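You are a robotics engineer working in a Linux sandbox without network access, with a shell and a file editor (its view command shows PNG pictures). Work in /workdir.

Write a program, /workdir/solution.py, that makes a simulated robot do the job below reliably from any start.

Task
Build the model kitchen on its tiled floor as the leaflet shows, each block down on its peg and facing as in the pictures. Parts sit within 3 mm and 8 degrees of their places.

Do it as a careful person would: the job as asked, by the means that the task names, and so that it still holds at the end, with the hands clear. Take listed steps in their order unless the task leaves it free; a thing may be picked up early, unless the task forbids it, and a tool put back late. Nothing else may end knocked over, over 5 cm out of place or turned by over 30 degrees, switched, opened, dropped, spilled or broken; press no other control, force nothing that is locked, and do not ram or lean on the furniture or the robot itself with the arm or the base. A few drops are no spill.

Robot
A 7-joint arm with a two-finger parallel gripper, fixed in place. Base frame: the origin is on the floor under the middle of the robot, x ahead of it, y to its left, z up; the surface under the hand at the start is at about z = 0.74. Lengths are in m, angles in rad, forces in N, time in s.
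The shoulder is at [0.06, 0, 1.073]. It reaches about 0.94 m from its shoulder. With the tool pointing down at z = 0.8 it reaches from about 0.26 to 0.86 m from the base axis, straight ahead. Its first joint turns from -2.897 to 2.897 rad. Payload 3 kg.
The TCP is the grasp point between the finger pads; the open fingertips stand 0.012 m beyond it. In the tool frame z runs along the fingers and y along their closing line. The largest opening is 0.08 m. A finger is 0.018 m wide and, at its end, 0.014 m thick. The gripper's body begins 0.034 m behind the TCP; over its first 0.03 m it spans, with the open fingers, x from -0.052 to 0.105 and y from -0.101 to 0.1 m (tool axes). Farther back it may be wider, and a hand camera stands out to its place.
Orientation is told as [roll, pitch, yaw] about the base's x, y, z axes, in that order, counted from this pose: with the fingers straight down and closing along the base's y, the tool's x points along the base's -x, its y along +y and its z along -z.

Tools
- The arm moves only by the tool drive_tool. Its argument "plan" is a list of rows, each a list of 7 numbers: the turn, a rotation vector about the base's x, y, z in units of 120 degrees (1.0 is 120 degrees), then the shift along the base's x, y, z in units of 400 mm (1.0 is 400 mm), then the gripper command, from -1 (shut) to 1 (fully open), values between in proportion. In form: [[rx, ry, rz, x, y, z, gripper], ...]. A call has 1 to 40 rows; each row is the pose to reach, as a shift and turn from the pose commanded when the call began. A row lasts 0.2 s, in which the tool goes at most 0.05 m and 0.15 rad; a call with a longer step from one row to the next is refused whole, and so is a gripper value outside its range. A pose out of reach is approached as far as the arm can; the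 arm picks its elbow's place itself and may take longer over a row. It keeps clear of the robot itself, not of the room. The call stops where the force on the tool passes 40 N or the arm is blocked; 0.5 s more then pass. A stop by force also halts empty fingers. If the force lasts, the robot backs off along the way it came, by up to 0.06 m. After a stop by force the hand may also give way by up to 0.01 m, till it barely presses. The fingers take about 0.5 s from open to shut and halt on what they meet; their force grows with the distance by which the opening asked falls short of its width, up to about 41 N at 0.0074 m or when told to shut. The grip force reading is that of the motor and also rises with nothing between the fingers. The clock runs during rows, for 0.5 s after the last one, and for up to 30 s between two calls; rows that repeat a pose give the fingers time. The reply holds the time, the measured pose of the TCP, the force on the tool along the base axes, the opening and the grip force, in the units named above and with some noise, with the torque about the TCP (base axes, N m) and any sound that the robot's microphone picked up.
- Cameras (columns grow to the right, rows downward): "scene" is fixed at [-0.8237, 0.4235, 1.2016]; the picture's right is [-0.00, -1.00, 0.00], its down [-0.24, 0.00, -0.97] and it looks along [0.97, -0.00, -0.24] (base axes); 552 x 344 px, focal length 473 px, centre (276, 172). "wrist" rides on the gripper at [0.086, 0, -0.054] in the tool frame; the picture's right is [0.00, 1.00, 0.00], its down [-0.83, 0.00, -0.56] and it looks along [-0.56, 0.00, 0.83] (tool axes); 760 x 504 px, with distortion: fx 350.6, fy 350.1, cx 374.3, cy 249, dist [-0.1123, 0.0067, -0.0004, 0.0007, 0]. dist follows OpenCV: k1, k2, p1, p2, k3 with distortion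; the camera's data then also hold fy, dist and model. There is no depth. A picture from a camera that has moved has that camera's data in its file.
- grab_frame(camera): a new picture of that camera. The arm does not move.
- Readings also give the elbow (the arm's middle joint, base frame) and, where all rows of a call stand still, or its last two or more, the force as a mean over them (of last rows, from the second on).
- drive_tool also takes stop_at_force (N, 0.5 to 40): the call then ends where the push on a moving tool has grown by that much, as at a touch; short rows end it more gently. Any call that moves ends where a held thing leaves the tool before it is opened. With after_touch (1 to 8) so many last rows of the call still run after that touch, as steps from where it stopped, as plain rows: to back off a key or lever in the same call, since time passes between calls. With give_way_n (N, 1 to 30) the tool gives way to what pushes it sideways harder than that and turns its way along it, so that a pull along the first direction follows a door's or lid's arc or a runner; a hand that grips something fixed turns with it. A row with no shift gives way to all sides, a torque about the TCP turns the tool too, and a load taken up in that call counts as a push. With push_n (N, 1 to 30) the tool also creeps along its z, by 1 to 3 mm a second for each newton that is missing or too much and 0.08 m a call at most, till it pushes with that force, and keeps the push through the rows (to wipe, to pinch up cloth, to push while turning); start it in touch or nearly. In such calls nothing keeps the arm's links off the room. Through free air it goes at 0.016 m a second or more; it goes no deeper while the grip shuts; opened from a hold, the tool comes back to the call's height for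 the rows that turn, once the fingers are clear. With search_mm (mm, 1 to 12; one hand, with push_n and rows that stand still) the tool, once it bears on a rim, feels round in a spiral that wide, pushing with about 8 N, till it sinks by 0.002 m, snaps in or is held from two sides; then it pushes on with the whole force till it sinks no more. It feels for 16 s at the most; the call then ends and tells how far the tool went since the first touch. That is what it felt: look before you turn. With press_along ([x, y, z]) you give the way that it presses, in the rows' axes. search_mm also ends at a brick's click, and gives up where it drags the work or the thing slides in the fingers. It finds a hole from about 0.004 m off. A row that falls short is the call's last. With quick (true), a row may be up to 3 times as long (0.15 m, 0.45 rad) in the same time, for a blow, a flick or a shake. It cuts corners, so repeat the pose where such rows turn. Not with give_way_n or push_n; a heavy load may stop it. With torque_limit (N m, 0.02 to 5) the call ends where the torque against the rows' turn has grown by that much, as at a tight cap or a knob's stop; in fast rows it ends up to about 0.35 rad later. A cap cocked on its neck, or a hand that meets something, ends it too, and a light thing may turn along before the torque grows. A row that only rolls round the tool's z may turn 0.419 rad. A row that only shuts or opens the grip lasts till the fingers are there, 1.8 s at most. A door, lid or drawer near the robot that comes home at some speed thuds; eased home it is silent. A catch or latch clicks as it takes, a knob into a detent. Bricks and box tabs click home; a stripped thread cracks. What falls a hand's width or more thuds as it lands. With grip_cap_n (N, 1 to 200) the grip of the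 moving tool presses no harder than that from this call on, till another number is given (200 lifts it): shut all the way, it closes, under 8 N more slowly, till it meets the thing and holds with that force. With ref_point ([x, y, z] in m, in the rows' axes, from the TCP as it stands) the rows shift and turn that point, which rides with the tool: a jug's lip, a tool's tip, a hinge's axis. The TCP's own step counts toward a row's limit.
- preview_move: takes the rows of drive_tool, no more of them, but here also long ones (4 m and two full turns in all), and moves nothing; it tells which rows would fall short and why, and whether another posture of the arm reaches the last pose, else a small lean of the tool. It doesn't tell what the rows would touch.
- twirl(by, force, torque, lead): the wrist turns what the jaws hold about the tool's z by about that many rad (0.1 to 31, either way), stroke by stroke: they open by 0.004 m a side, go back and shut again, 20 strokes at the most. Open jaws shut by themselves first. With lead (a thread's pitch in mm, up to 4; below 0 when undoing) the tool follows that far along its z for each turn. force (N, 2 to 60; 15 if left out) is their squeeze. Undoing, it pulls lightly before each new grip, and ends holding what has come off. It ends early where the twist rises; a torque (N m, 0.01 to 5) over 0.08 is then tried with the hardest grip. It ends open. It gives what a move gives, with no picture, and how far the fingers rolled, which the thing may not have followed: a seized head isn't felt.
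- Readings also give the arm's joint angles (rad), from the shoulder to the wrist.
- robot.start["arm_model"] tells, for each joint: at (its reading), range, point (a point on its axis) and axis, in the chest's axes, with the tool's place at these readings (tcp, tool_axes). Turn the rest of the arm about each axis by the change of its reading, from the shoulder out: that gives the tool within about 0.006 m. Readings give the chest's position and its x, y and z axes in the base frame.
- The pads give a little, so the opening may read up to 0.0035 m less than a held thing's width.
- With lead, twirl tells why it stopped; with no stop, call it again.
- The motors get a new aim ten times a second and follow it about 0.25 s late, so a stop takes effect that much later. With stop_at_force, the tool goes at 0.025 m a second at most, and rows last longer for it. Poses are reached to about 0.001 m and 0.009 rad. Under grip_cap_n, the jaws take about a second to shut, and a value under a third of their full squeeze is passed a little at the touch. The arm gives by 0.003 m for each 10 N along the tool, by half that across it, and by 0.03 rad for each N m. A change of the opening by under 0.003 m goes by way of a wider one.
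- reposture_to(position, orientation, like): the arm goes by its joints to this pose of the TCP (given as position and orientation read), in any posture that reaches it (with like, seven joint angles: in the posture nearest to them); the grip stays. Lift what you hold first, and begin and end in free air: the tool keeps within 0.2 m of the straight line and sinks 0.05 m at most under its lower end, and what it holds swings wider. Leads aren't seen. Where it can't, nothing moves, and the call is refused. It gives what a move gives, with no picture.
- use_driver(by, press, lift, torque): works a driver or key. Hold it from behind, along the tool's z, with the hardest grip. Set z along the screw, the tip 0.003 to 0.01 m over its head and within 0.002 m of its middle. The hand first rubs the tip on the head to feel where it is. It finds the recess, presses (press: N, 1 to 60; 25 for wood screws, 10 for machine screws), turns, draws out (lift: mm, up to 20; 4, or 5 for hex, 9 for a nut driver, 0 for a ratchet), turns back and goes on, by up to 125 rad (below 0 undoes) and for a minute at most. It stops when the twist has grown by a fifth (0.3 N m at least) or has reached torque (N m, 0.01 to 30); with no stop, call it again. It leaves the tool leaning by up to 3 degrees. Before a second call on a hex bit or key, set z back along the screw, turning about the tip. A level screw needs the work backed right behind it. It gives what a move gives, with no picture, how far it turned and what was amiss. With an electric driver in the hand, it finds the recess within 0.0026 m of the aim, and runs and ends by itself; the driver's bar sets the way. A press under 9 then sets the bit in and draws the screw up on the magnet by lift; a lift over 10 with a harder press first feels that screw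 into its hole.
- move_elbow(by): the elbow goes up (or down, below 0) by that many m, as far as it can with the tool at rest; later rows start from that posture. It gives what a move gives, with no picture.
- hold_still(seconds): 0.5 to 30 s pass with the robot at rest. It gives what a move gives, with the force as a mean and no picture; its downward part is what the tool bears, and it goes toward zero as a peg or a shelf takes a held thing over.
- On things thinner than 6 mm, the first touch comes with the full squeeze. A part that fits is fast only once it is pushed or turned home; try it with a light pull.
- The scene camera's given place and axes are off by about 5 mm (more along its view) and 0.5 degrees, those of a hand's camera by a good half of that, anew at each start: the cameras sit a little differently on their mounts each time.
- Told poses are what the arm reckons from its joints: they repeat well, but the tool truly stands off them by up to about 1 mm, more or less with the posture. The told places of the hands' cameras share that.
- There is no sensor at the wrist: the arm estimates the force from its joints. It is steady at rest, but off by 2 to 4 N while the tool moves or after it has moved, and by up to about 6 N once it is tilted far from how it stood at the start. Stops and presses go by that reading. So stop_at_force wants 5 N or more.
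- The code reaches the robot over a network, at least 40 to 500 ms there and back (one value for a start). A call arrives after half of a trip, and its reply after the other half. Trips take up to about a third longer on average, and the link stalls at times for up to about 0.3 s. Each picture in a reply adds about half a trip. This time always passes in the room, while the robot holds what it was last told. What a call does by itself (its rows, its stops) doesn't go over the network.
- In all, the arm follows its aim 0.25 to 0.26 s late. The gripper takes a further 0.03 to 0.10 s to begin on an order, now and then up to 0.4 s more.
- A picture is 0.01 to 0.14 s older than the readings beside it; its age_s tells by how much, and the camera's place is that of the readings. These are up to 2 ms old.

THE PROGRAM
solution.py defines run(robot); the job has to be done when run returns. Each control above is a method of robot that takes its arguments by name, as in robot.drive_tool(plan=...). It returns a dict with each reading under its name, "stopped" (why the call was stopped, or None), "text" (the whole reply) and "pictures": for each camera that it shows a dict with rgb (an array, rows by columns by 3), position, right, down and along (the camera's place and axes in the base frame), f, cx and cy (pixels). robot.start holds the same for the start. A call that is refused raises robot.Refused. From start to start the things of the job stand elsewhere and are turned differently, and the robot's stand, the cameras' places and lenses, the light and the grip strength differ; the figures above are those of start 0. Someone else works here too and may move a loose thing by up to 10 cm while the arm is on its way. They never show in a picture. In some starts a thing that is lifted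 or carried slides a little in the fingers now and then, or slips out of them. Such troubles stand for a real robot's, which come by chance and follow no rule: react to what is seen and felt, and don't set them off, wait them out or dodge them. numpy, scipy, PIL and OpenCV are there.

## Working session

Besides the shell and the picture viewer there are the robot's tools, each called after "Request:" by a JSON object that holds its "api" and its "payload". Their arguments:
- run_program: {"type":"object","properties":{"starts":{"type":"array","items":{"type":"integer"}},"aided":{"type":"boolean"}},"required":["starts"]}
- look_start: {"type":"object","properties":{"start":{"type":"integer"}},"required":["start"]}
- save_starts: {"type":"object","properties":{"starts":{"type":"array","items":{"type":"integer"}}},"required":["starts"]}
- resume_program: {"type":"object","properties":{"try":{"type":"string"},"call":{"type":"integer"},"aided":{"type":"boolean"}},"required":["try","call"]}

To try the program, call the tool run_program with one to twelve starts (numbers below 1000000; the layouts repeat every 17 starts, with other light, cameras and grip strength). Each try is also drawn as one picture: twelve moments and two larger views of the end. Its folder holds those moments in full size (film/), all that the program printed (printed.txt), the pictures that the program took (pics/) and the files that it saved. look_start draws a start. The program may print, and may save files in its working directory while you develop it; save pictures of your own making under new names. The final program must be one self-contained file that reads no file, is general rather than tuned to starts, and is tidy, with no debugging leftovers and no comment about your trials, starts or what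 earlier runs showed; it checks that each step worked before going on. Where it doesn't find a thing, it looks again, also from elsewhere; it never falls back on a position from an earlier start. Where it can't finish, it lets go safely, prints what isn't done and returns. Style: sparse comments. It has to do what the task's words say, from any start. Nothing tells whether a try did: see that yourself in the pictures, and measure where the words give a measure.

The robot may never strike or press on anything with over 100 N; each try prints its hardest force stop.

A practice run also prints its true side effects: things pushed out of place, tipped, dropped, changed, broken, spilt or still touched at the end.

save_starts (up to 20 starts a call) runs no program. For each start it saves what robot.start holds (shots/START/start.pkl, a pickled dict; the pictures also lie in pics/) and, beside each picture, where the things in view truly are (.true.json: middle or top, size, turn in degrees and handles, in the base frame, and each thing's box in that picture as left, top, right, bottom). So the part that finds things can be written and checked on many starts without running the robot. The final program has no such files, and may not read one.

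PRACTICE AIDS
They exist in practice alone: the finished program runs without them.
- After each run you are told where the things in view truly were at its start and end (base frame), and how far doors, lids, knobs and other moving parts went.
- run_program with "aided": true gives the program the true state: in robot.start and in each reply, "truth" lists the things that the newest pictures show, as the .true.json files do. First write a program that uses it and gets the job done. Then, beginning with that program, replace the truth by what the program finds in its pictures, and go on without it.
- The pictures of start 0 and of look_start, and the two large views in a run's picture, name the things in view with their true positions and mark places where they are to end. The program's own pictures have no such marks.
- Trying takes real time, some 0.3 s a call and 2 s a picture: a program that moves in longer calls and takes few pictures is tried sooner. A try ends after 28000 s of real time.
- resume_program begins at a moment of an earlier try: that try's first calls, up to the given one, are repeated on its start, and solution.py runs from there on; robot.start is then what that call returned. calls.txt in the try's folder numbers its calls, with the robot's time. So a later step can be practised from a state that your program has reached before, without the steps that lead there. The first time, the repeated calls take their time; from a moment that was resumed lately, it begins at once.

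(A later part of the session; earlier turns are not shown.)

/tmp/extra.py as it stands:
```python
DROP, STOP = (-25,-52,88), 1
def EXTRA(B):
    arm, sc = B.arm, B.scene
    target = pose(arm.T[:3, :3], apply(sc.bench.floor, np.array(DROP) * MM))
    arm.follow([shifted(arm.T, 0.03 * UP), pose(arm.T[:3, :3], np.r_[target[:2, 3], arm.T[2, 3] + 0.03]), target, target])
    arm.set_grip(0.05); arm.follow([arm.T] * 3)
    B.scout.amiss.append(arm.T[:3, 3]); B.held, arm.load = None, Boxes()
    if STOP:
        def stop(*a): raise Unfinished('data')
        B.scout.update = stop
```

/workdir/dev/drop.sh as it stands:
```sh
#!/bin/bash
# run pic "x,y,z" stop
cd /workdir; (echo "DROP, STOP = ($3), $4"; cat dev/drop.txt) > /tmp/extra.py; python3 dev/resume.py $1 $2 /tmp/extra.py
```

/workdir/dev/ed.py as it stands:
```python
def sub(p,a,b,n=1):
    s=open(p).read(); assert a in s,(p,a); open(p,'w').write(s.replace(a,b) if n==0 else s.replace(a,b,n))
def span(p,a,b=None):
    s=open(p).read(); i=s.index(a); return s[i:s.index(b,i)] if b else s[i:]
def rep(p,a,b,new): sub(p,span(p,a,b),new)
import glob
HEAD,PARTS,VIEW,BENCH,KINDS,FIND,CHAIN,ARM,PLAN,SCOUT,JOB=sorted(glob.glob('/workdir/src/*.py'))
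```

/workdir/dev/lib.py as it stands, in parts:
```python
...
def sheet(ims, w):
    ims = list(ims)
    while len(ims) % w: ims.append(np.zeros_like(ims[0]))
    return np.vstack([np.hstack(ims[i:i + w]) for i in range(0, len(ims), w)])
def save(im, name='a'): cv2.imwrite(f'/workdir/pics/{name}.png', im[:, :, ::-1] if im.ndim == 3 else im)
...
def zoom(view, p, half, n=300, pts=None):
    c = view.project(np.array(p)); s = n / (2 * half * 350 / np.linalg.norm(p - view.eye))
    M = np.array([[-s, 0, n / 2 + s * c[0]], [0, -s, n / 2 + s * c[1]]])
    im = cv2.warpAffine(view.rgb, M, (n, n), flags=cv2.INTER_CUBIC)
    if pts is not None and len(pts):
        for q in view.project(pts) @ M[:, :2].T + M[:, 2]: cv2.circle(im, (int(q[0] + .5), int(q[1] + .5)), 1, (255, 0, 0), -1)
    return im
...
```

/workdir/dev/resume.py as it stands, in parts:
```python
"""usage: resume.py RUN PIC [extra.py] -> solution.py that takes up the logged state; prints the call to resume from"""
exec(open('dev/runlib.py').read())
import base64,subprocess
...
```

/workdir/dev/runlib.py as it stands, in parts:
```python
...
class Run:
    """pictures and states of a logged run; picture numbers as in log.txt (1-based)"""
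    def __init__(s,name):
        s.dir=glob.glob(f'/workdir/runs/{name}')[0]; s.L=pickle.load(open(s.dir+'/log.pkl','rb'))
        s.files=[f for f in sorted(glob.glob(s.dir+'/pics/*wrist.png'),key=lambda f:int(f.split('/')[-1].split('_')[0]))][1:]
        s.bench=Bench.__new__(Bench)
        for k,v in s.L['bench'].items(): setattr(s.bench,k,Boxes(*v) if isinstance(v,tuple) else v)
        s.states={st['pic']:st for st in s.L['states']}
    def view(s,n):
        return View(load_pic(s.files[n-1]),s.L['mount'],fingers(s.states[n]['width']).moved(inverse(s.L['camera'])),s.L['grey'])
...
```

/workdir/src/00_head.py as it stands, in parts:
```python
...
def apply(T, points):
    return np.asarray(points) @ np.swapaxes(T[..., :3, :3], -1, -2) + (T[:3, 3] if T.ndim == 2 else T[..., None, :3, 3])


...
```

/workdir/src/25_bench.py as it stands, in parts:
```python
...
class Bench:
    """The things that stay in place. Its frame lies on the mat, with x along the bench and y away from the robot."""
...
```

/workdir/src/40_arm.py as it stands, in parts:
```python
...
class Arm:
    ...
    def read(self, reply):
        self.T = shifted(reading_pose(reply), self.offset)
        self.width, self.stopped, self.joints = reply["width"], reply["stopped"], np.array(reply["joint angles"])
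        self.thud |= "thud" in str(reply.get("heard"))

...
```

```bash
cd /workdir; cat runs/026_start63/log.txt | cut -c1-150; ls runs/026_start63/pics | tail -14; dev/drop.sh 024_start63 136 "85,-50,50" 1
```

```text
  1 t=1122 cpu=2 n=4  [0.3121, 0.3184, 0.8523] w 0.0135 F [-1.6, 1.4, 1.7] q 0.3 0.2 0.6 2.5 -0.1 0.8 0.2  
  2 t=1123 cpu=2 n=1  [0.3122, 0.3182, 0.8523] w 0.0505 F [-1.7, 1.5, 1.8] q 0.3 0.2 0.6 2.5 -0.1 0.8 0.2  
  3 t=1125 cpu=2 n=3  [0.3122, 0.3182, 0.8523] w 0.0505 F [-1.8, 1.6, 1.9] q 0.3 0.2 0.6 2.5 -0.1 0.8 0.2  
# recover 
  4 t=1126 cpu=2 n=2  [0.3127, 0.3185, 0.9349] w 0.0505 F [-0.6, 0.3, -1.1] q 0.3 -0.1 0.6 2.5 0.1 1.0 0.0  
  5 t=1130 cpu=2 n=16  [0.266, 0.3915, 0.983] w 0.0799 F [-1.6, 1.5, -0.8] q 0.3 -0.1 0.7 2.3 0.2 1.1 1.3  
  6 pic 1
  7 t=1134 cpu=2 n=17  [0.236, 0.3033, 0.9835] w 0.0799 F [-0.5, 0.6, -0.2] q 0.5 -0.4 0.6 2.7 0.2 1.1 0.2  
  8 pic 2
  9 t=1136 cpu=2 n=0 {'by': 0.3} [0.2364, 0.3028, 0.984] w 0.0799 F [-0.2, 0.4, -1.5] q 0.7 -0.4 0.4 2.7 0.1 1.0 0.3  
  10 t=1139 cpu=2 n=10  [0.2977, 0.242, 0.9831] w 0.0799 F [-1.6, 1.2, -0.2] q 0.6 -0.4 0.1 2.7 0.2 1.0 -0.3  
  11 pic 3
  12 t=1143 cpu=2 n=16  [0.3868, 0.2729, 0.9842] w 0.0799 F [-1.1, 0.0, -0.7] q 0.7 -0.1 0.1 2.4 -0.1 1.1 -1.2  
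  13 pic 4
  14 t=1148 cpu=3 n=20  [0.3744, 0.3809, 0.9488] w 0.0799 F [-1.6, 0.3, 0.2] q 0.8 0.5 0.1 1.7 0.0 1.8 0.1  
  15 pic 5
# !! recover data
  16 t=1150 cpu=3 n=1  [0.3744, 0.3811, 0.9856] w 0.0799 F [-2.4, 1.2, 0.4] q 0.8 0.5 0.1 1.7 0.0 1.9 0.1  
551_wrist.json
551_wrist.png
553_wrist.json
553_wrist.png
559_wrist.json
559_wrist.png
561_wrist.json
561_wrist.png
564_wrist.json
564_wrist.png
566_wrist.json
566_wrist.png
568_wrist.json
568_wrist.png
call 501 held tap
```

Request:
{"api": "resume_program", "payload": {"try": "024_start63", "call": 501}}

```text
start 63: the program ran to its end; ended at 1150 s after 18 calls; force stops 0; side effects: none; picture: runs/027_start63/film.png
truly, at the start (base frame, m): model floor middle [0.366, 0.338, 0.76], turned -45.0 degrees; wide drawer block middle [0.158, 0.448, 0.779], turned -50.0 degrees; hob worktop block middle [0.006, 0.567, 0.758], turned -30.0 degrees; splashback block middle [0.148, 0.638, 0.77], turned -101.0 degrees; cooker hood block middle [0.366, 0.549, 0.775], turned 24.0 degrees; low drawer block middle [0.132, 0.73, 0.769], turned 97.0 degrees; double oven block middle [0.243, 0.638, 0.788], turned -161.0 degrees; top cupboard block middle [0.354, 0.709, 0.762], turned -178.0 degrees; tall larder block middle [0.619, 0.355, 0.823], turned 87.0 degrees; low drawer block middle [0.075, 0.475, 0.769], turned -56.0 degrees; coffee machine block middle [0.174, 0.526, 0.788], turned 5.0 degrees; top cupboard block middle [0.247, 0.78, 0.762], turned 41.0 degrees; tall larder block middle [0.659, 0.195, 0.823], turned 39.0 degrees; tall fridge block middle [0.646, 0.275, 0.823], turned 65.0 degrees; island unit block middle [0.745, 0.296, 0.768], turned 21.0 degrees; island unit block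 middle [0.53, 0.209, 0.778], turned 122.0 degrees
truly, at the end (base frame, m): model floor middle [0.366, 0.338, 0.76], turned -45.0 degrees; wide drawer block middle [0.424, 0.367, 0.794], turned -45.0 degrees; hob worktop block middle [0.425, 0.367, 0.825], turned -45.0 degrees; splashback block middle [0.434, 0.376, 0.847], turned 135.0 degrees; cooker hood block middle [0.431, 0.374, 0.886], turned -45.0 degrees; low drawer block middle [0.465, 0.327, 0.784], turned -45.0 degrees; double oven block middle [0.385, 0.408, 0.836], turned -45.0 degrees; top cupboard block middle [0.386, 0.408, 0.89], turned 45.0 degrees; tall larder block middle [0.326, 0.466, 0.838], turned -44.0 degrees; low drawer block middle [0.385, 0.408, 0.784], turned -45.0 degrees; coffee machine block middle [0.465, 0.327, 0.836], turned -44.0 degrees; top cupboard block middle [0.465, 0.327, 0.89], turned -45.0 degrees; tall larder block middle [0.494, 0.298, 0.838], turned -45.0 degrees; tall fridge block middle [0.356, 0.437, 0.838], turned -45.0 degrees; island unit block middle [0.309, 0.324, 0.793], turned -45.0 degrees; island unit block middle [0.273, 0.361, 0.793], turned -45.0 degrees
Stopped: data. Not in place: tap, scale.
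t=1150 cpu=2 pics=5 open=2
```

```bash
cd /workdir; python3 - <<'EOF'
exec(open('dev/ed.py').read())
sub('dev/runlib.py',"        s.bench=Bench.__new__(Bench)","        s.files=s.files[-len(s.L['states']):]\n        s.bench=Bench.__new__(Bench)")
EOF
dev/drop.sh 024_start63 136 "10,-14,100" 1
```

```text
call 501 held tap
```

Request:
{"api": "resume_program", "payload": {"try": "024_start63", "call": 501}}

```text
start 63: the program ran to its end; ended at 1150 s after 18 calls; force stops 0; side effects: none; picture: runs/028_start63/film.png
truly, at the start (base frame, m): model floor middle [0.366, 0.338, 0.76], turned -45.0 degrees; wide drawer block middle [0.158, 0.448, 0.779], turned -50.0 degrees; hob worktop block middle [0.006, 0.567, 0.758], turned -30.0 degrees; splashback block middle [0.148, 0.638, 0.77], turned -101.0 degrees; cooker hood block middle [0.366, 0.549, 0.775], turned 24.0 degrees; low drawer block middle [0.132, 0.73, 0.769], turned 97.0 degrees; double oven block middle [0.243, 0.638, 0.788], turned -161.0 degrees; top cupboard block middle [0.354, 0.709, 0.762], turned -178.0 degrees; tall larder block middle [0.619, 0.355, 0.823], turned 87.0 degrees; low drawer block middle [0.075, 0.475, 0.769], turned -56.0 degrees; coffee machine block middle [0.174, 0.526, 0.788], turned 5.0 degrees; top cupboard block middle [0.247, 0.78, 0.762], turned 41.0 degrees; tall larder block middle [0.659, 0.195, 0.823], turned 39.0 degrees; tall fridge block middle [0.646, 0.275, 0.823], turned 65.0 degrees; island unit block middle [0.745, 0.296, 0.768], turned 21.0 degrees; island unit block middle [0.53, 0.209, 0.778], turned 122.0 degrees
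truly, at the end (base frame, m): model floor middle [0.366, 0.338, 0.76], turned -45.0 degrees; wide drawer block middle [0.425, 0.367, 0.794], turned -45.0 degrees; hob worktop block middle [0.425, 0.367, 0.825], turned -45.0 degrees; splashback block middle [0.434, 0.376, 0.847], turned 135.0 degrees; cooker hood block middle [0.432, 0.373, 0.886], turned -45.0 degrees; low drawer block middle [0.465, 0.327, 0.784], turned -45.0 degrees; double oven block middle [0.385, 0.408, 0.836], turned -45.0 degrees; top cupboard block middle [0.386, 0.408, 0.89], turned 45.0 degrees; tall larder block middle [0.326, 0.466, 0.838], turned -44.0 degrees; low drawer block middle [0.385, 0.408, 0.784], turned -45.0 degrees; coffee machine block middle [0.465, 0.327, 0.836], turned -44.0 degrees; top cupboard block middle [0.465, 0.327, 0.89], turned -45.0 degrees; tall larder block middle [0.494, 0.298, 0.838], turned -45.0 degrees; tall fridge block middle [0.356, 0.437, 0.838], turned -45.0 degrees; island unit block middle [0.31, 0.324, 0.793], turned -45.0 degrees; island unit block middle [0.273, 0.36, 0.793], turned -45.0 degrees
Stopped: data. Not in place: tap, scale.
t=1150 cpu=2 pics=5 open=2
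```

```bash
cd /workdir; python3 - <<'EOF'
exec(open('dev/runlib.py').read())
ims=[]
for r in ('026','027','028'):
    R=Run(r+'_start63')
    for n in (1,2,5):
        v=R.view(n); im=zoom(v,apply(R.bench.floor,(0.02,-.02,.03)),.13,480); ims.append(np.uint8(np.clip(im*1.4,0,255)))
save(sheet(ims,3))
EOF
```

```text
(no output)
```

View /workdir/pics/a.png

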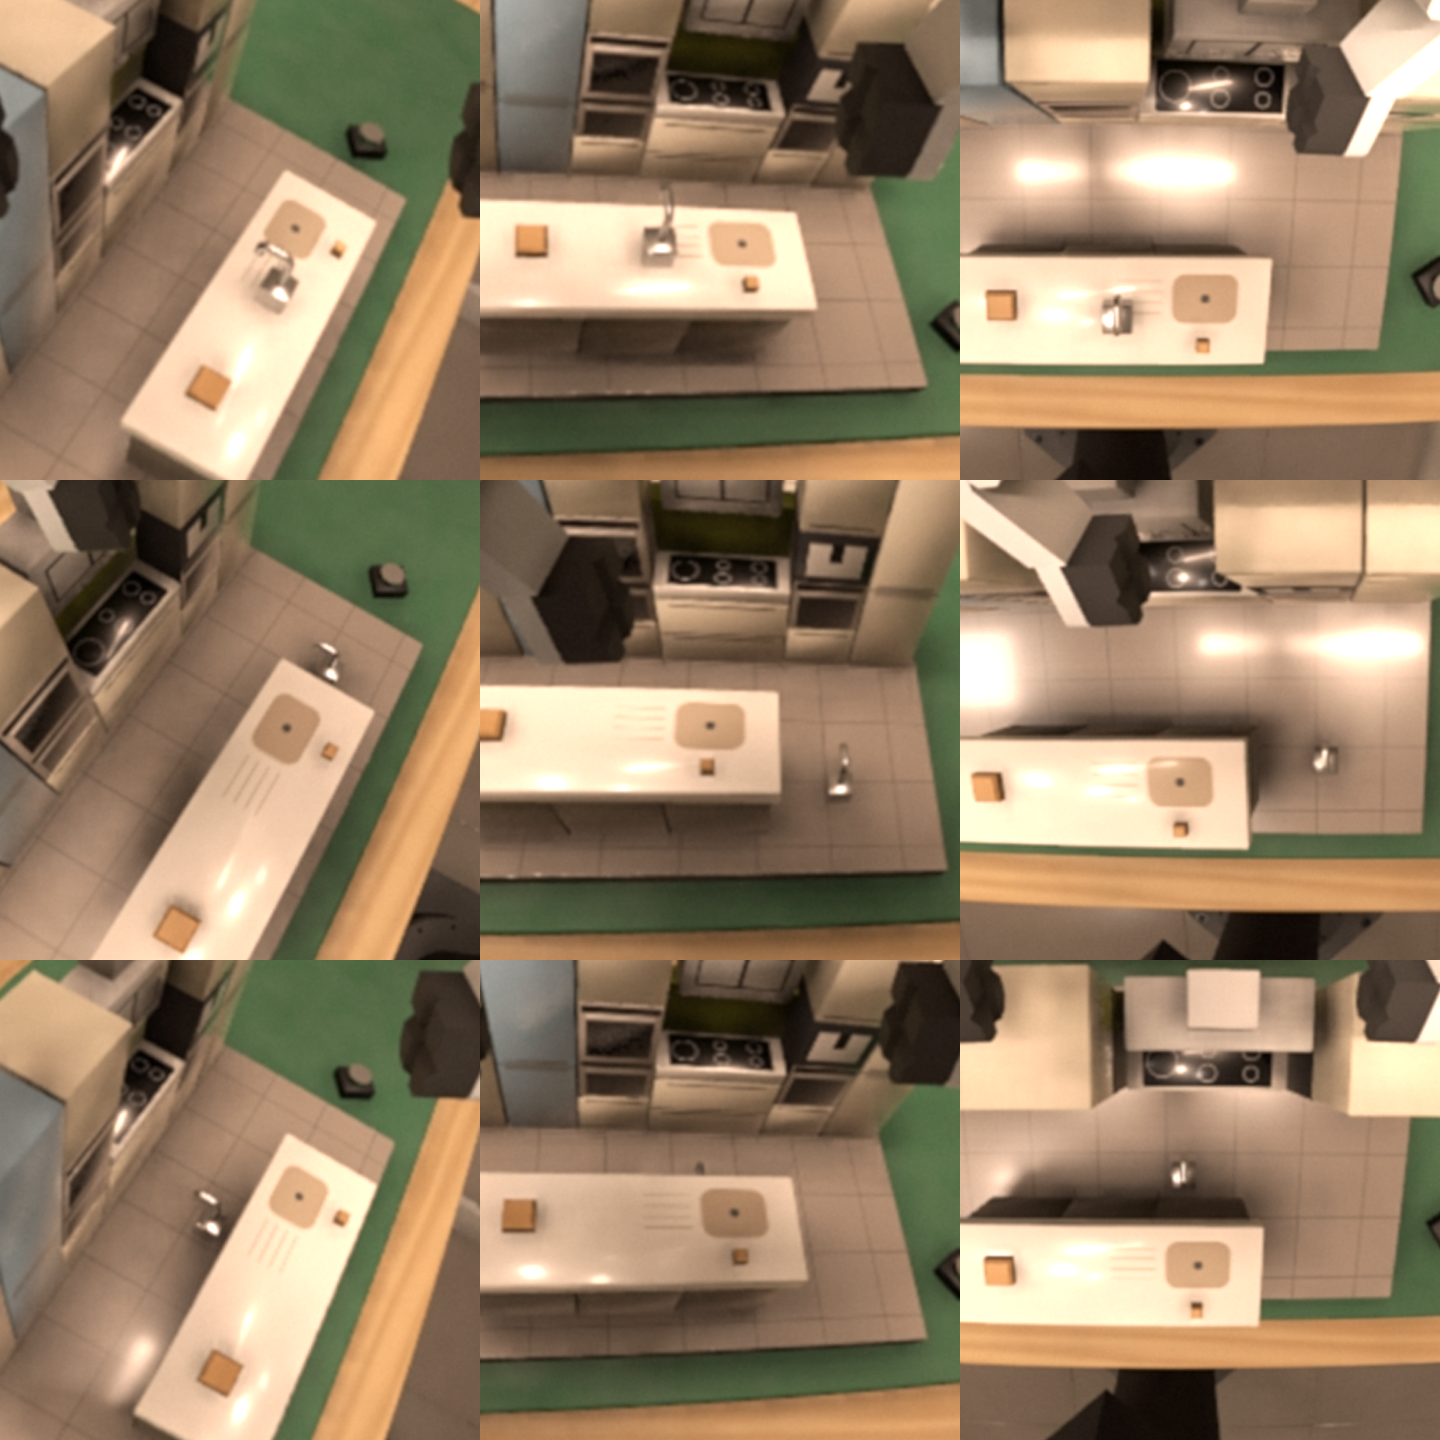

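```bash
cd /workdir && wc -l src/*.py && cat dev/all.sh
```

```text
   172 src/00_head.py
    23 src/10_parts.py
   287 src/20_view.py
   116 src/25_bench.py
   152 src/28_kinds.py
   331 src/30_find.py
   104 src/35_chain.py
   188 src/40_arm.py
   322 src/45_plan.py
   278 src/50_scout.py
   253 src/60_job.py
  2226 total
#!/bin/bash
cd /workdir; (python3 $1 17 19 21 23 25 27 29 31 33 > /tmp/o1 2>&1 &  python3 $1 18 20 22 24 26 28 30 32 >/tmp/o2 2>&1; wait); sort -s -n -k1,1 /tmp/o1 /tmp/o2
```

```bash
cd /workdir && cat src/30_find.py
```

```text
# ---------------------------------------------------------------- finding blocks

class Part:
    """A block. `ways` lists the turns of its frame that fit its shape, each with its log odds against the present one."""

    def __init__(self, kind, T):
        self.kind, self.T, self.slot = kind, T, None
        self.ways = [(0.0, Q) for Q in pose(kind.turns(0.004))]
        self.views, self.inspected, self.inspections, self.moves, self.skew = [], False, 0, 0, 0.0

    @property
    def rivals(self):
        """The other ways round that are not yet ruled out."""
        return [Q for odds, Q in self.ways if odds > -11 and min(angle_between(Q, same) for same in self.kind.likenesses) > 1]

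    @property
    def centre(self):
        return self.T[:3, 3]

    @property
    def boxes(self):
        return self.kind.boxes.moved(self.T)


def solids(parts):
    return join(part.boxes for part in parts)


def nearest_views(views, point, count):
    """The pictures that show the point from nearest by."""
    showing = [view for view in views if view.shows(view.project(point + 0.006 * CORNERS)).all()]
    return sorted(showing, key=lambda view: np.linalg.norm(view.eye - point))[:count]


def colour_match(tints, colour, upward=1.0):
    """How like a colour the tints are; faces that look sideways are darker and take on the ground's hue."""
    aside = 1 - upward
    spread = np.float32([*(0.03 + 0.1 * np.abs(colour[:2]) + 0.02 * (colour[2] < -0.4) + 0.08 * aside), 0.3 + 0.1 * aside])
    return np.exp(-0.5 * np.square((tints - colour + np.float32([0, 0.05, 0.55]) * aside) / spread).sum(-1))


def face_points(half, axis, sign, steps):
    return np.roll(grid(steps, steps, [sign]).reshape(-1, 3), axis + 1, 1) * half


def resting_turns(kind, tilts):
    """The ways in which a block's body may lie, or lean by these angles."""
    shapes = {tuple(np.abs(R) @ kind.half): R for R in QUARTER_TURNS}
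    result = []
    for (half, R), tilt in itertools.product(shapes.items(), tilts):
        if tilt == 0 and half[0] < half[1] or half[2] > 3 * min(half) and kind.half[2] < half[2]:
            continue
        lean = turn([0, tilt, 0]) @ R
        span = 2 * math.pi if tilt else math.pi / (2 if half[0] == half[1] else 1)
        radius = np.linalg.norm((CORNERS * kind.half @ lean.T)[:, :2], axis=1).max()
        result.append(turn_z(np.linspace(0, span, math.ceil(span / min(0.3, 0.007 / radius)), endpoint=False)) @ lean)
    return np.concatenate(result)


class Search:
    """Looks for blocks in a part of the bench, by the colour of their upper faces and by their edges."""

    CELL = np.array([0.004, 0.004, 0.006])

    def __init__(self, bench, views, low, high):
        self.bench, self.views, self.origin = bench, views, np.r_[low, -0.003]
        self.cells = grid(*(np.arange(*span) for span in zip(self.origin, np.r_[high, 0.175], self.CELL)))
        points = apply(bench.frame, self.cells)
        self.taken = np.stack([share(views, points[:, :, k], [THING]) > 0.5 for k in range(points.shape[2])], 2)
        self.taken &= ndimage.binary_dilation(self.taken[:, :, :4].any(2), iterations=12)[..., None]
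        self.taken[self.taken] = ~bench.occluders().contain(points[self.taken])
        self.points = points[self.taken]

    def leave_out(self, parts):
        """Gathers the tints of the taken cells, but for those that known blocks account for."""
        self.others, self.tints = self.bench.occluders() + solids(parts), []
        for view in self.views:
            uv = view.project(self.points)
            shown = view.lookup(view.free * ~view.silhouette(solids(parts)), uv) > 0
            self.tints.append((np.flatnonzero(shown), view.lookup(view.tints, uv[shown])))

    def colour_volume(self, colour):
        match, seen = np.zeros(len(self.points), np.float32), np.full(len(self.points), 0.8, np.float32)
        for shown, tints in self.tints:
            match[shown] += colour_match(tints, colour)
            seen[shown] += 1
        volume = np.zeros(self.taken.shape, np.float32)
        volume[self.taken] = match / seen
        return volume

    def seeds(self, kind, tilts, count=5000):
        """Poses on the ground whose upper faces have the block's colour, unlike what is round them."""
        bench, size, volume = self.bench, np.array(self.taken.shape), self.colour_volume(kind.colour)
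        i, j = np.nonzero(ndimage.maximum_filter(volume.max(2), 5 + int(0.02 * max(tilts) / self.CELL[0])) > 0.25)
        places = apply(bench.frame, self.cells[i, j, 0])
        usable = ~bench.trays.contain(places) & bench.table.grown((0.005, 0.005, 1)).contain(places)
        i, j, places = i[usable], j[usable], places[usable]
        ground, found = bench.level(places), []

        def match(cells, offsets):
            at = np.clip(np.rint(cells[:, None] + offsets / self.CELL).astype(int), 0, size - 1)
            return volume[at[..., 0], at[..., 1], at[..., 2]].mean(1)

        for R in resting_turns(kind, tilts):
            axis = np.abs(R[2]).argmax()
            face = face_points(1.0, axis, np.sign(R[2, axis]), (-1, 0, 1))
            spread = face * (np.arange(3) != axis)
            height = ground + np.abs(R[2]) @ kind.half
            cells = np.column_stack([i, j, (height - bench.frame[2, 3] - self.origin[2]) / self.CELL[2]])
            inner = match(cells, (face - 0.3 * spread) * kind.half @ R.T)
            good = np.flatnonzero(inner > 0.15)
            score = inner[good] - 0.7 * match(cells[good], (face * kind.half + 0.008 * spread)[spread.any(1)] @ R.T)
            best = np.argsort(-score)[:count // 10]
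            found.append((score[best], pose(bench.frame[:3, :3] @ R, np.column_stack([places[good[best], :2], height[good[best]]]))))
        scores, poses = (np.concatenate(column) for column in zip(*found))
        best = np.argsort(-scores)[:count]
        return poses[best], np.maximum(scores[best], 0.02)

    def candidates(self, kind, tilts, count):
        poses, scores = self.seeds(kind, tilts)
        regions = np.rint(poses[:, :3, 3] / 0.05)
        for region in np.unique(regions, axis=0):
            inside = (regions == region).all(1)
            views = nearest_views(self.views, poses[inside, :3, 3].mean(0), 5)
            scores[inside] = scores[inside] ** 0.3 * rough_score(kind.half, views, poses[inside])
        extents = np.einsum("nij,j,nkj->nik", poses[:, :3, :3], kind.half, poses[:, :3, :3])
        for _ in range(count):
            if not (scores > 0.1).any():
                return
            k = scores.argmax()
            alike = np.abs(extents - extents[k]).max((1, 2)) < 0.1 * kind.half.max()
            scores[alike & (np.linalg.norm(poses[:, :3, 3] - poses[k, :3, 3], axis=1) < 0.012)] = 0
            views = nearest_views(self.views, poses[k, :3, 3], 5)
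            spread = 0.004, min(0.15, 0.006 / kind.half.max())
            T = climb(functools.partial(rough_score, kind.half, views), kind.half, poses[k:k + 1], spread, tries=70)[0][0]
            part = Part(kind, fit(kind.plain, T, views, self.others, (5, 3, 2, 2)))
            rating = rate(part, self.views, self.others)
            scores[kind.body.moved(part.T).contain(poses[:, :3, 3])] *= 0.85 if rating < 0.65 else 0.6
            yield rating, part

    def find(self, kinds, known):
        """Finds as many as it can of the kinds (which may repeat): first the plain cases, then the hard ones."""
        found, kinds = [], list(kinds)
        for tilts, least in (((0,), 0.66), ((0,), 0.6), ((0, 0.3, 0.6, 0.9), 0.5)):
            if kinds:
                self.leave_out(known + found)
            pool = [pair for kind in dict.fromkeys(kinds) for pair in self.candidates(kind, tilts, 8 + 4 * kinds.count(kind))]
            for rating, part in sorted(pool, key=lambda pair: -pair[0] - 2 * pair[1].kind.half.sum()):
                others = self.bench.occluders() + solids(known + found)
                if rating > least - 0.12 and part.kind in kinds and self.rests(part, others) and rate(part, self.views, others) > least:
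                    found.append(part)
                    kinds.remove(part.kind)
        return found

    def rests(self, part, others):
        """Whether a block may be where it seems to be: not in the ground or in another one, nor in the air."""
        corners = part.kind.body.moved(part.T).corners()
        gap = part.kind.body.clearance(part.T[None], others)[0]
        if np.abs(part.T[2, :3]).max() > 0.997:
            grounded = corners[:, 2].min() < self.bench.level(part.centre[None], 0.004)[0] + 0.006
        else:
            grounded = (corners[:, 2] - self.bench.level(corners, 0.008)).min() < 0.007
        return (grounded or gap < 0.002) and gap > -0.005 and (corners[:, 2] - self.bench.level(corners, -0.008)).min() > -0.006


def rate(part, views, others):
    """How well the pictures bear out a block: the share of its edges that is found, less if its colour is wrong."""
    kind, views = part.kind, nearest_views(views, part.centre, 6)
    match = total = 1e-6
    for axis, sign, view in itertools.product(range(3), (-1, 1), views):
        normal = sign * part.T[:3, axis]
        weight = unit(view.eye - part.centre - normal * kind.half[axis]) @ normal / kind.half[axis]
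        if weight > 0:
            points = apply(part.T, face_points(kind.half, axis, sign, np.linspace(-0.8, 0.8, 4)))
            uv = view.project(points)
            uv = uv[view.shows(uv) & ~others.hide(view.eye, points)]
            match += weight * colour_match(view.lookup(view.tints, uv), kind.colour, float(normal[2])).sum()
            total += weight * len(uv)
    edges, amount = agreement(kind.plain, part.T, views, others)
    return edges * min(1.0, amount / len(kind.plain.points) * 1.5) * min(1.0, match / total / 0.35) ** 0.5 + 0.1 * (match / total - 0.5)


def leftovers(bench, views, parts, low, high, size):
    """Spots, best first, where something of about this size stands that no known thing accounts for."""
    cell = 0.003
    points = apply(bench.frame, grid(*(np.arange(a, b, cell) for a, b in zip(low, high)), [0.0])[:, :, 0])
    points[..., 2] = bench.level(points.reshape(-1, 3)).reshape(points.shape[:2]) + 0.011
    known = (solids(parts) + bench.backdrop()).grown(0.003)
    cover = np.array([view.lookup(view.cover * ~view.silhouette(known), view.project(points)) for view in views])
    taken = (cover == THING).sum(0) / ((cover != HIDDEN).sum(0) + 1.0)
    contrast = ndimage.uniform_filter(taken, round(size / cell)) - ndimage.uniform_filter(taken, round(4 * size / cell) + 1)
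    peaks = (contrast == ndimage.maximum_filter(contrast, 15)) & (contrast > 0.3)
    spots = points[peaks][np.argsort(-contrast[peaks])]
    return spots[bench.table.grown(UP).contain(spots) & ~known.grown(0.004).contain(spots)] if len(spots) else spots


def find_small(kind, spot, bench, views, parts):
    """Fits a small block to the silhouettes and edges round a spot. Returns how well it fits, and the block."""
    cell, views, others = 0.00125, nearest_views(views, spot, 7), bench.occluders() + solids(parts)
    origin = spot - (0.06, 0.06, 0.03)
    points = origin + grid(np.arange(96), np.arange(96), np.arange(56)).reshape(-1, 3) * cell
    taken, shown = np.zeros((2, len(points)))
    for view in views:
        cover = view.lookup(view.cover * ~view.silhouette(bench.backdrop() + solids(parts)), view.project(points))
        cover[bench.mat.hide(view.eye, points) & ~bench.mat.contain(points)] = HIDDEN
        taken, shown = taken + (cover == THING), shown + (cover != HIDDEN)
    volume = ndimage.gaussian_filter((taken / (shown + 0.3)).reshape(96, 96, 56) ** 1.5, 0.7)
    samples, weights = kind.probes

    def score(poses):
        at = np.clip(np.rint((apply(poses, samples) - origin) / cell).astype(int), 0, np.array(volume.shape) - 1)
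        corners = apply(poses, kind.boxes.corners())
        gap = (corners[..., 2] - bench.level(corners.reshape(-1, 3), -0.002).reshape(len(poses), -1)).min(1)
        return volume[at[..., 0], at[..., 1], at[..., 2]] @ weights - 25 * np.abs(gap) + 0.05 * poses[:, 2, 2]

    places = spot + grid(*[np.arange(-0.015, 0.016, 0.003)] * 2, [0.0]).reshape(-1, 3)
    seeds = []
    for R in (turn_z(np.arange(6) * math.pi / 12)[:, None] @ QUARTER_TURNS).reshape(-1, 3, 3):
        places[:, 2] = bench.level(places) - (kind.boxes.corners() @ R[2]).min()
        seeds.append(pose(R, places[score(pose(R, places)).argmax()]))
    seeds = np.array(seeds)[np.argsort(-score(np.array(seeds)))]
    seeds = np.concatenate([seeds[seeds[:, 2, 2] > 0.5][:8], seeds[seeds[:, 2, 2] < 0.5][:12]])
    poses, scores = climb(score, kind.half, seeds, (0.002, 0.15), rounds=9, tries=60)
    chosen = np.r_[np.argsort(-scores[:8])[:5], 8 + np.argsort(-scores[8:])[:6]]
    refined = [fit(kind.outline, T, views, others, (6, 4, 3, 2, 2), np.repeat([0.003, 0.15], 3)) for T in poses[chosen]]
    ratings = score(np.array(refined)) + [agreement(kind.outline, T, views, others)[0] for T in refined]
    return ratings.max(), Part(kind, refined[ratings.argmax()])


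def refind_small(part, bench, views, parts):
    """A small block's pose by its edges in close pictures, and their agreement."""
    outline, others = part.kind.outline, bench.occluders() + solids(parts)
    guesses = [find_small(part.kind, part.centre, bench, views, parts)[1].T]
    guesses += [pose(R @ T[:3, :3], T[:3, 3]) for T in (part.T, guesses[0]) for R in turn_z(np.arange(12) * math.pi / 6)]
    fits = [fit(outline, T, views, others, (8, 5, 3, 2, 2), np.repeat([0.003, 0.2], 3)) for T in guesses]
    T = max(fits, key=lambda T: support(outline, T, views, others))
    return T, agreement(outline, T, views, others)[0]


def orient(part, views, others, close):
    """Weighs the ways in which a block may lie against further pictures, and turns its frame the likeliest way."""
    kind, fits, options = part.kind, {}, []
    for odds, Q in part.ways:
        shape = tuple(np.abs(Q[:3, :3]) @ kind.half)
        if shape not in fits:
            T = fit(kind.plain, part.T @ Q, part.views or views[:6], others, (6, 4, 3, 2), SNUG)
            fits[shape] = np.array([T] + [fit(kind.plain, T, [view], others, (3, 2), TIGHT) for view in views]) @ Q.T
        T, *seen = fits[shape] @ Q
        marks = sum(pattern.evidence(S, view, others.grown(0.002)) for pattern in kind.patterns for S, view in zip(seen, views))
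        edges = [support(kind.outline, S, [view], others) for S, view in zip(seen[:6], views)]
        odds += 2500 * min(kind.extras.clearance(T[None], others, 0.0)[0] + 0.0015, 0) * close
        options.append((odds + (marks + 25 * sum(edges) if close else 0.6 * marks + 5 * sum(edges) + 3 * T[2, 2]), Q, T))
    best, turned, part.T = max(options, key=lambda option: option[0])
    part.ways = [(odds - best, turned.T @ Q) for odds, Q, _ in options]


def laid_flat(kind, T, bench):
    """The pose that a block takes if it tips onto its lowest face."""
    axis = np.abs(T[2, :3]).argmax()
    up = T[:3, axis] * np.sign(T[2, axis])
    R = turn(unit(np.cross(up, UP)) * math.acos(min(1.0, up[2]))) @ T[:3, :3]
    foot = T[:3, 3] - up * kind.half[axis]
    return pose(R, (*foot[:2], bench.level(foot[None])[0] + kind.half[axis]))


def refit(part, views, others, bench):
    """Fits a block's pose afresh, flat on the ground unless the pictures say otherwise. Returns it and their agreement."""
    outline, reaches = part.kind.outline, (10, 7, 5, 3, 2)
    free = fit(outline, part.T, views, others, reaches, SNUG)
    flat = fit(outline, laid_flat(part.kind, free, bench), views, others, reaches, SNUG * SLIDING)
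    flat = fit(outline, flat, views, others, (2,), TIGHT * (1, 1, 0.3, 0.1, 0.1, 1))
    shares = [agreement(outline, T, views, others)[0] for T in (free, flat)]
    corners = part.kind.body.moved(flat).corners()
    sunk = (bench.level(corners, -0.003) - corners[:, 2]).max() > 0.005
    return (flat, shares[1]) if shares[1] > shares[0] - 0.06 and not sunk else (free, shares[0])


class Scene:
    """What is known of the bench and the blocks on it. `unknown` is the space in which unseen blocks may stand."""

    def __init__(self):
        self.bench, self.unknown, self.parts, self.slots = None, Boxes(), [], leaflet_steps()

    def place(self, slot):
        return self.bench.floor @ slot.T

    def loose(self):
        return [part for part in self.parts if part.slot is None]

    def built(self):
        return [part for part in self.parts if part.slot is not None]

    def uppermost(self):
        """The built blocks on which no other one lies."""
        return [part for part in self.built()
                if not self.others(part).contain(apply(part.T, (part.kind.half + 0.007)[None] * UP))[0]]

    def unseat(self, part):
        """Counts a block as loose again, and so the blocks on it."""
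        for other in self.built():
            if part.slot and other.slot and other.slot.on is part.slot:
                self.unseat(other)
        part.slot, part.inspected, part.views = None, False, []

    def open_slots(self):
        return [slot for slot in self.slots if all(part.slot is not slot for part in self.parts)]

    def missing(self):
        return list((collections.Counter(slot.kind for slot in self.slots) - collections.Counter(part.kind for part in self.parts)).elements())

    def others(self, part=None):
        return solids(other for other in self.parts if other is not part)

    def obstacles(self, without=None):
        return self.unknown + self.others(without) + (self.bench.fixtures() if self.bench else Boxes())

    def fixed(self, without=None):
        return self.bench.fixtures() + solids(part for part in self.built() if part is not without)

    def occluders(self, without=None):
        return self.bench.occluders() + self.others(without)

    def outline(self):
        """The edges of the floor and of what is built on it, in the floor's frame."""
        return Outline(FLOOR + solids(self.built()).moved(inverse(self.bench.floor)), 0.003, TILE_LINES)

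    def kitchen(self, before=None):
        """The blocks as they will stand when it is that slot's turn."""
        return join(slot.kind.boxes.moved(self.place(slot)) for slot in self.slots[:self.slots.index(before) if before else None])
```

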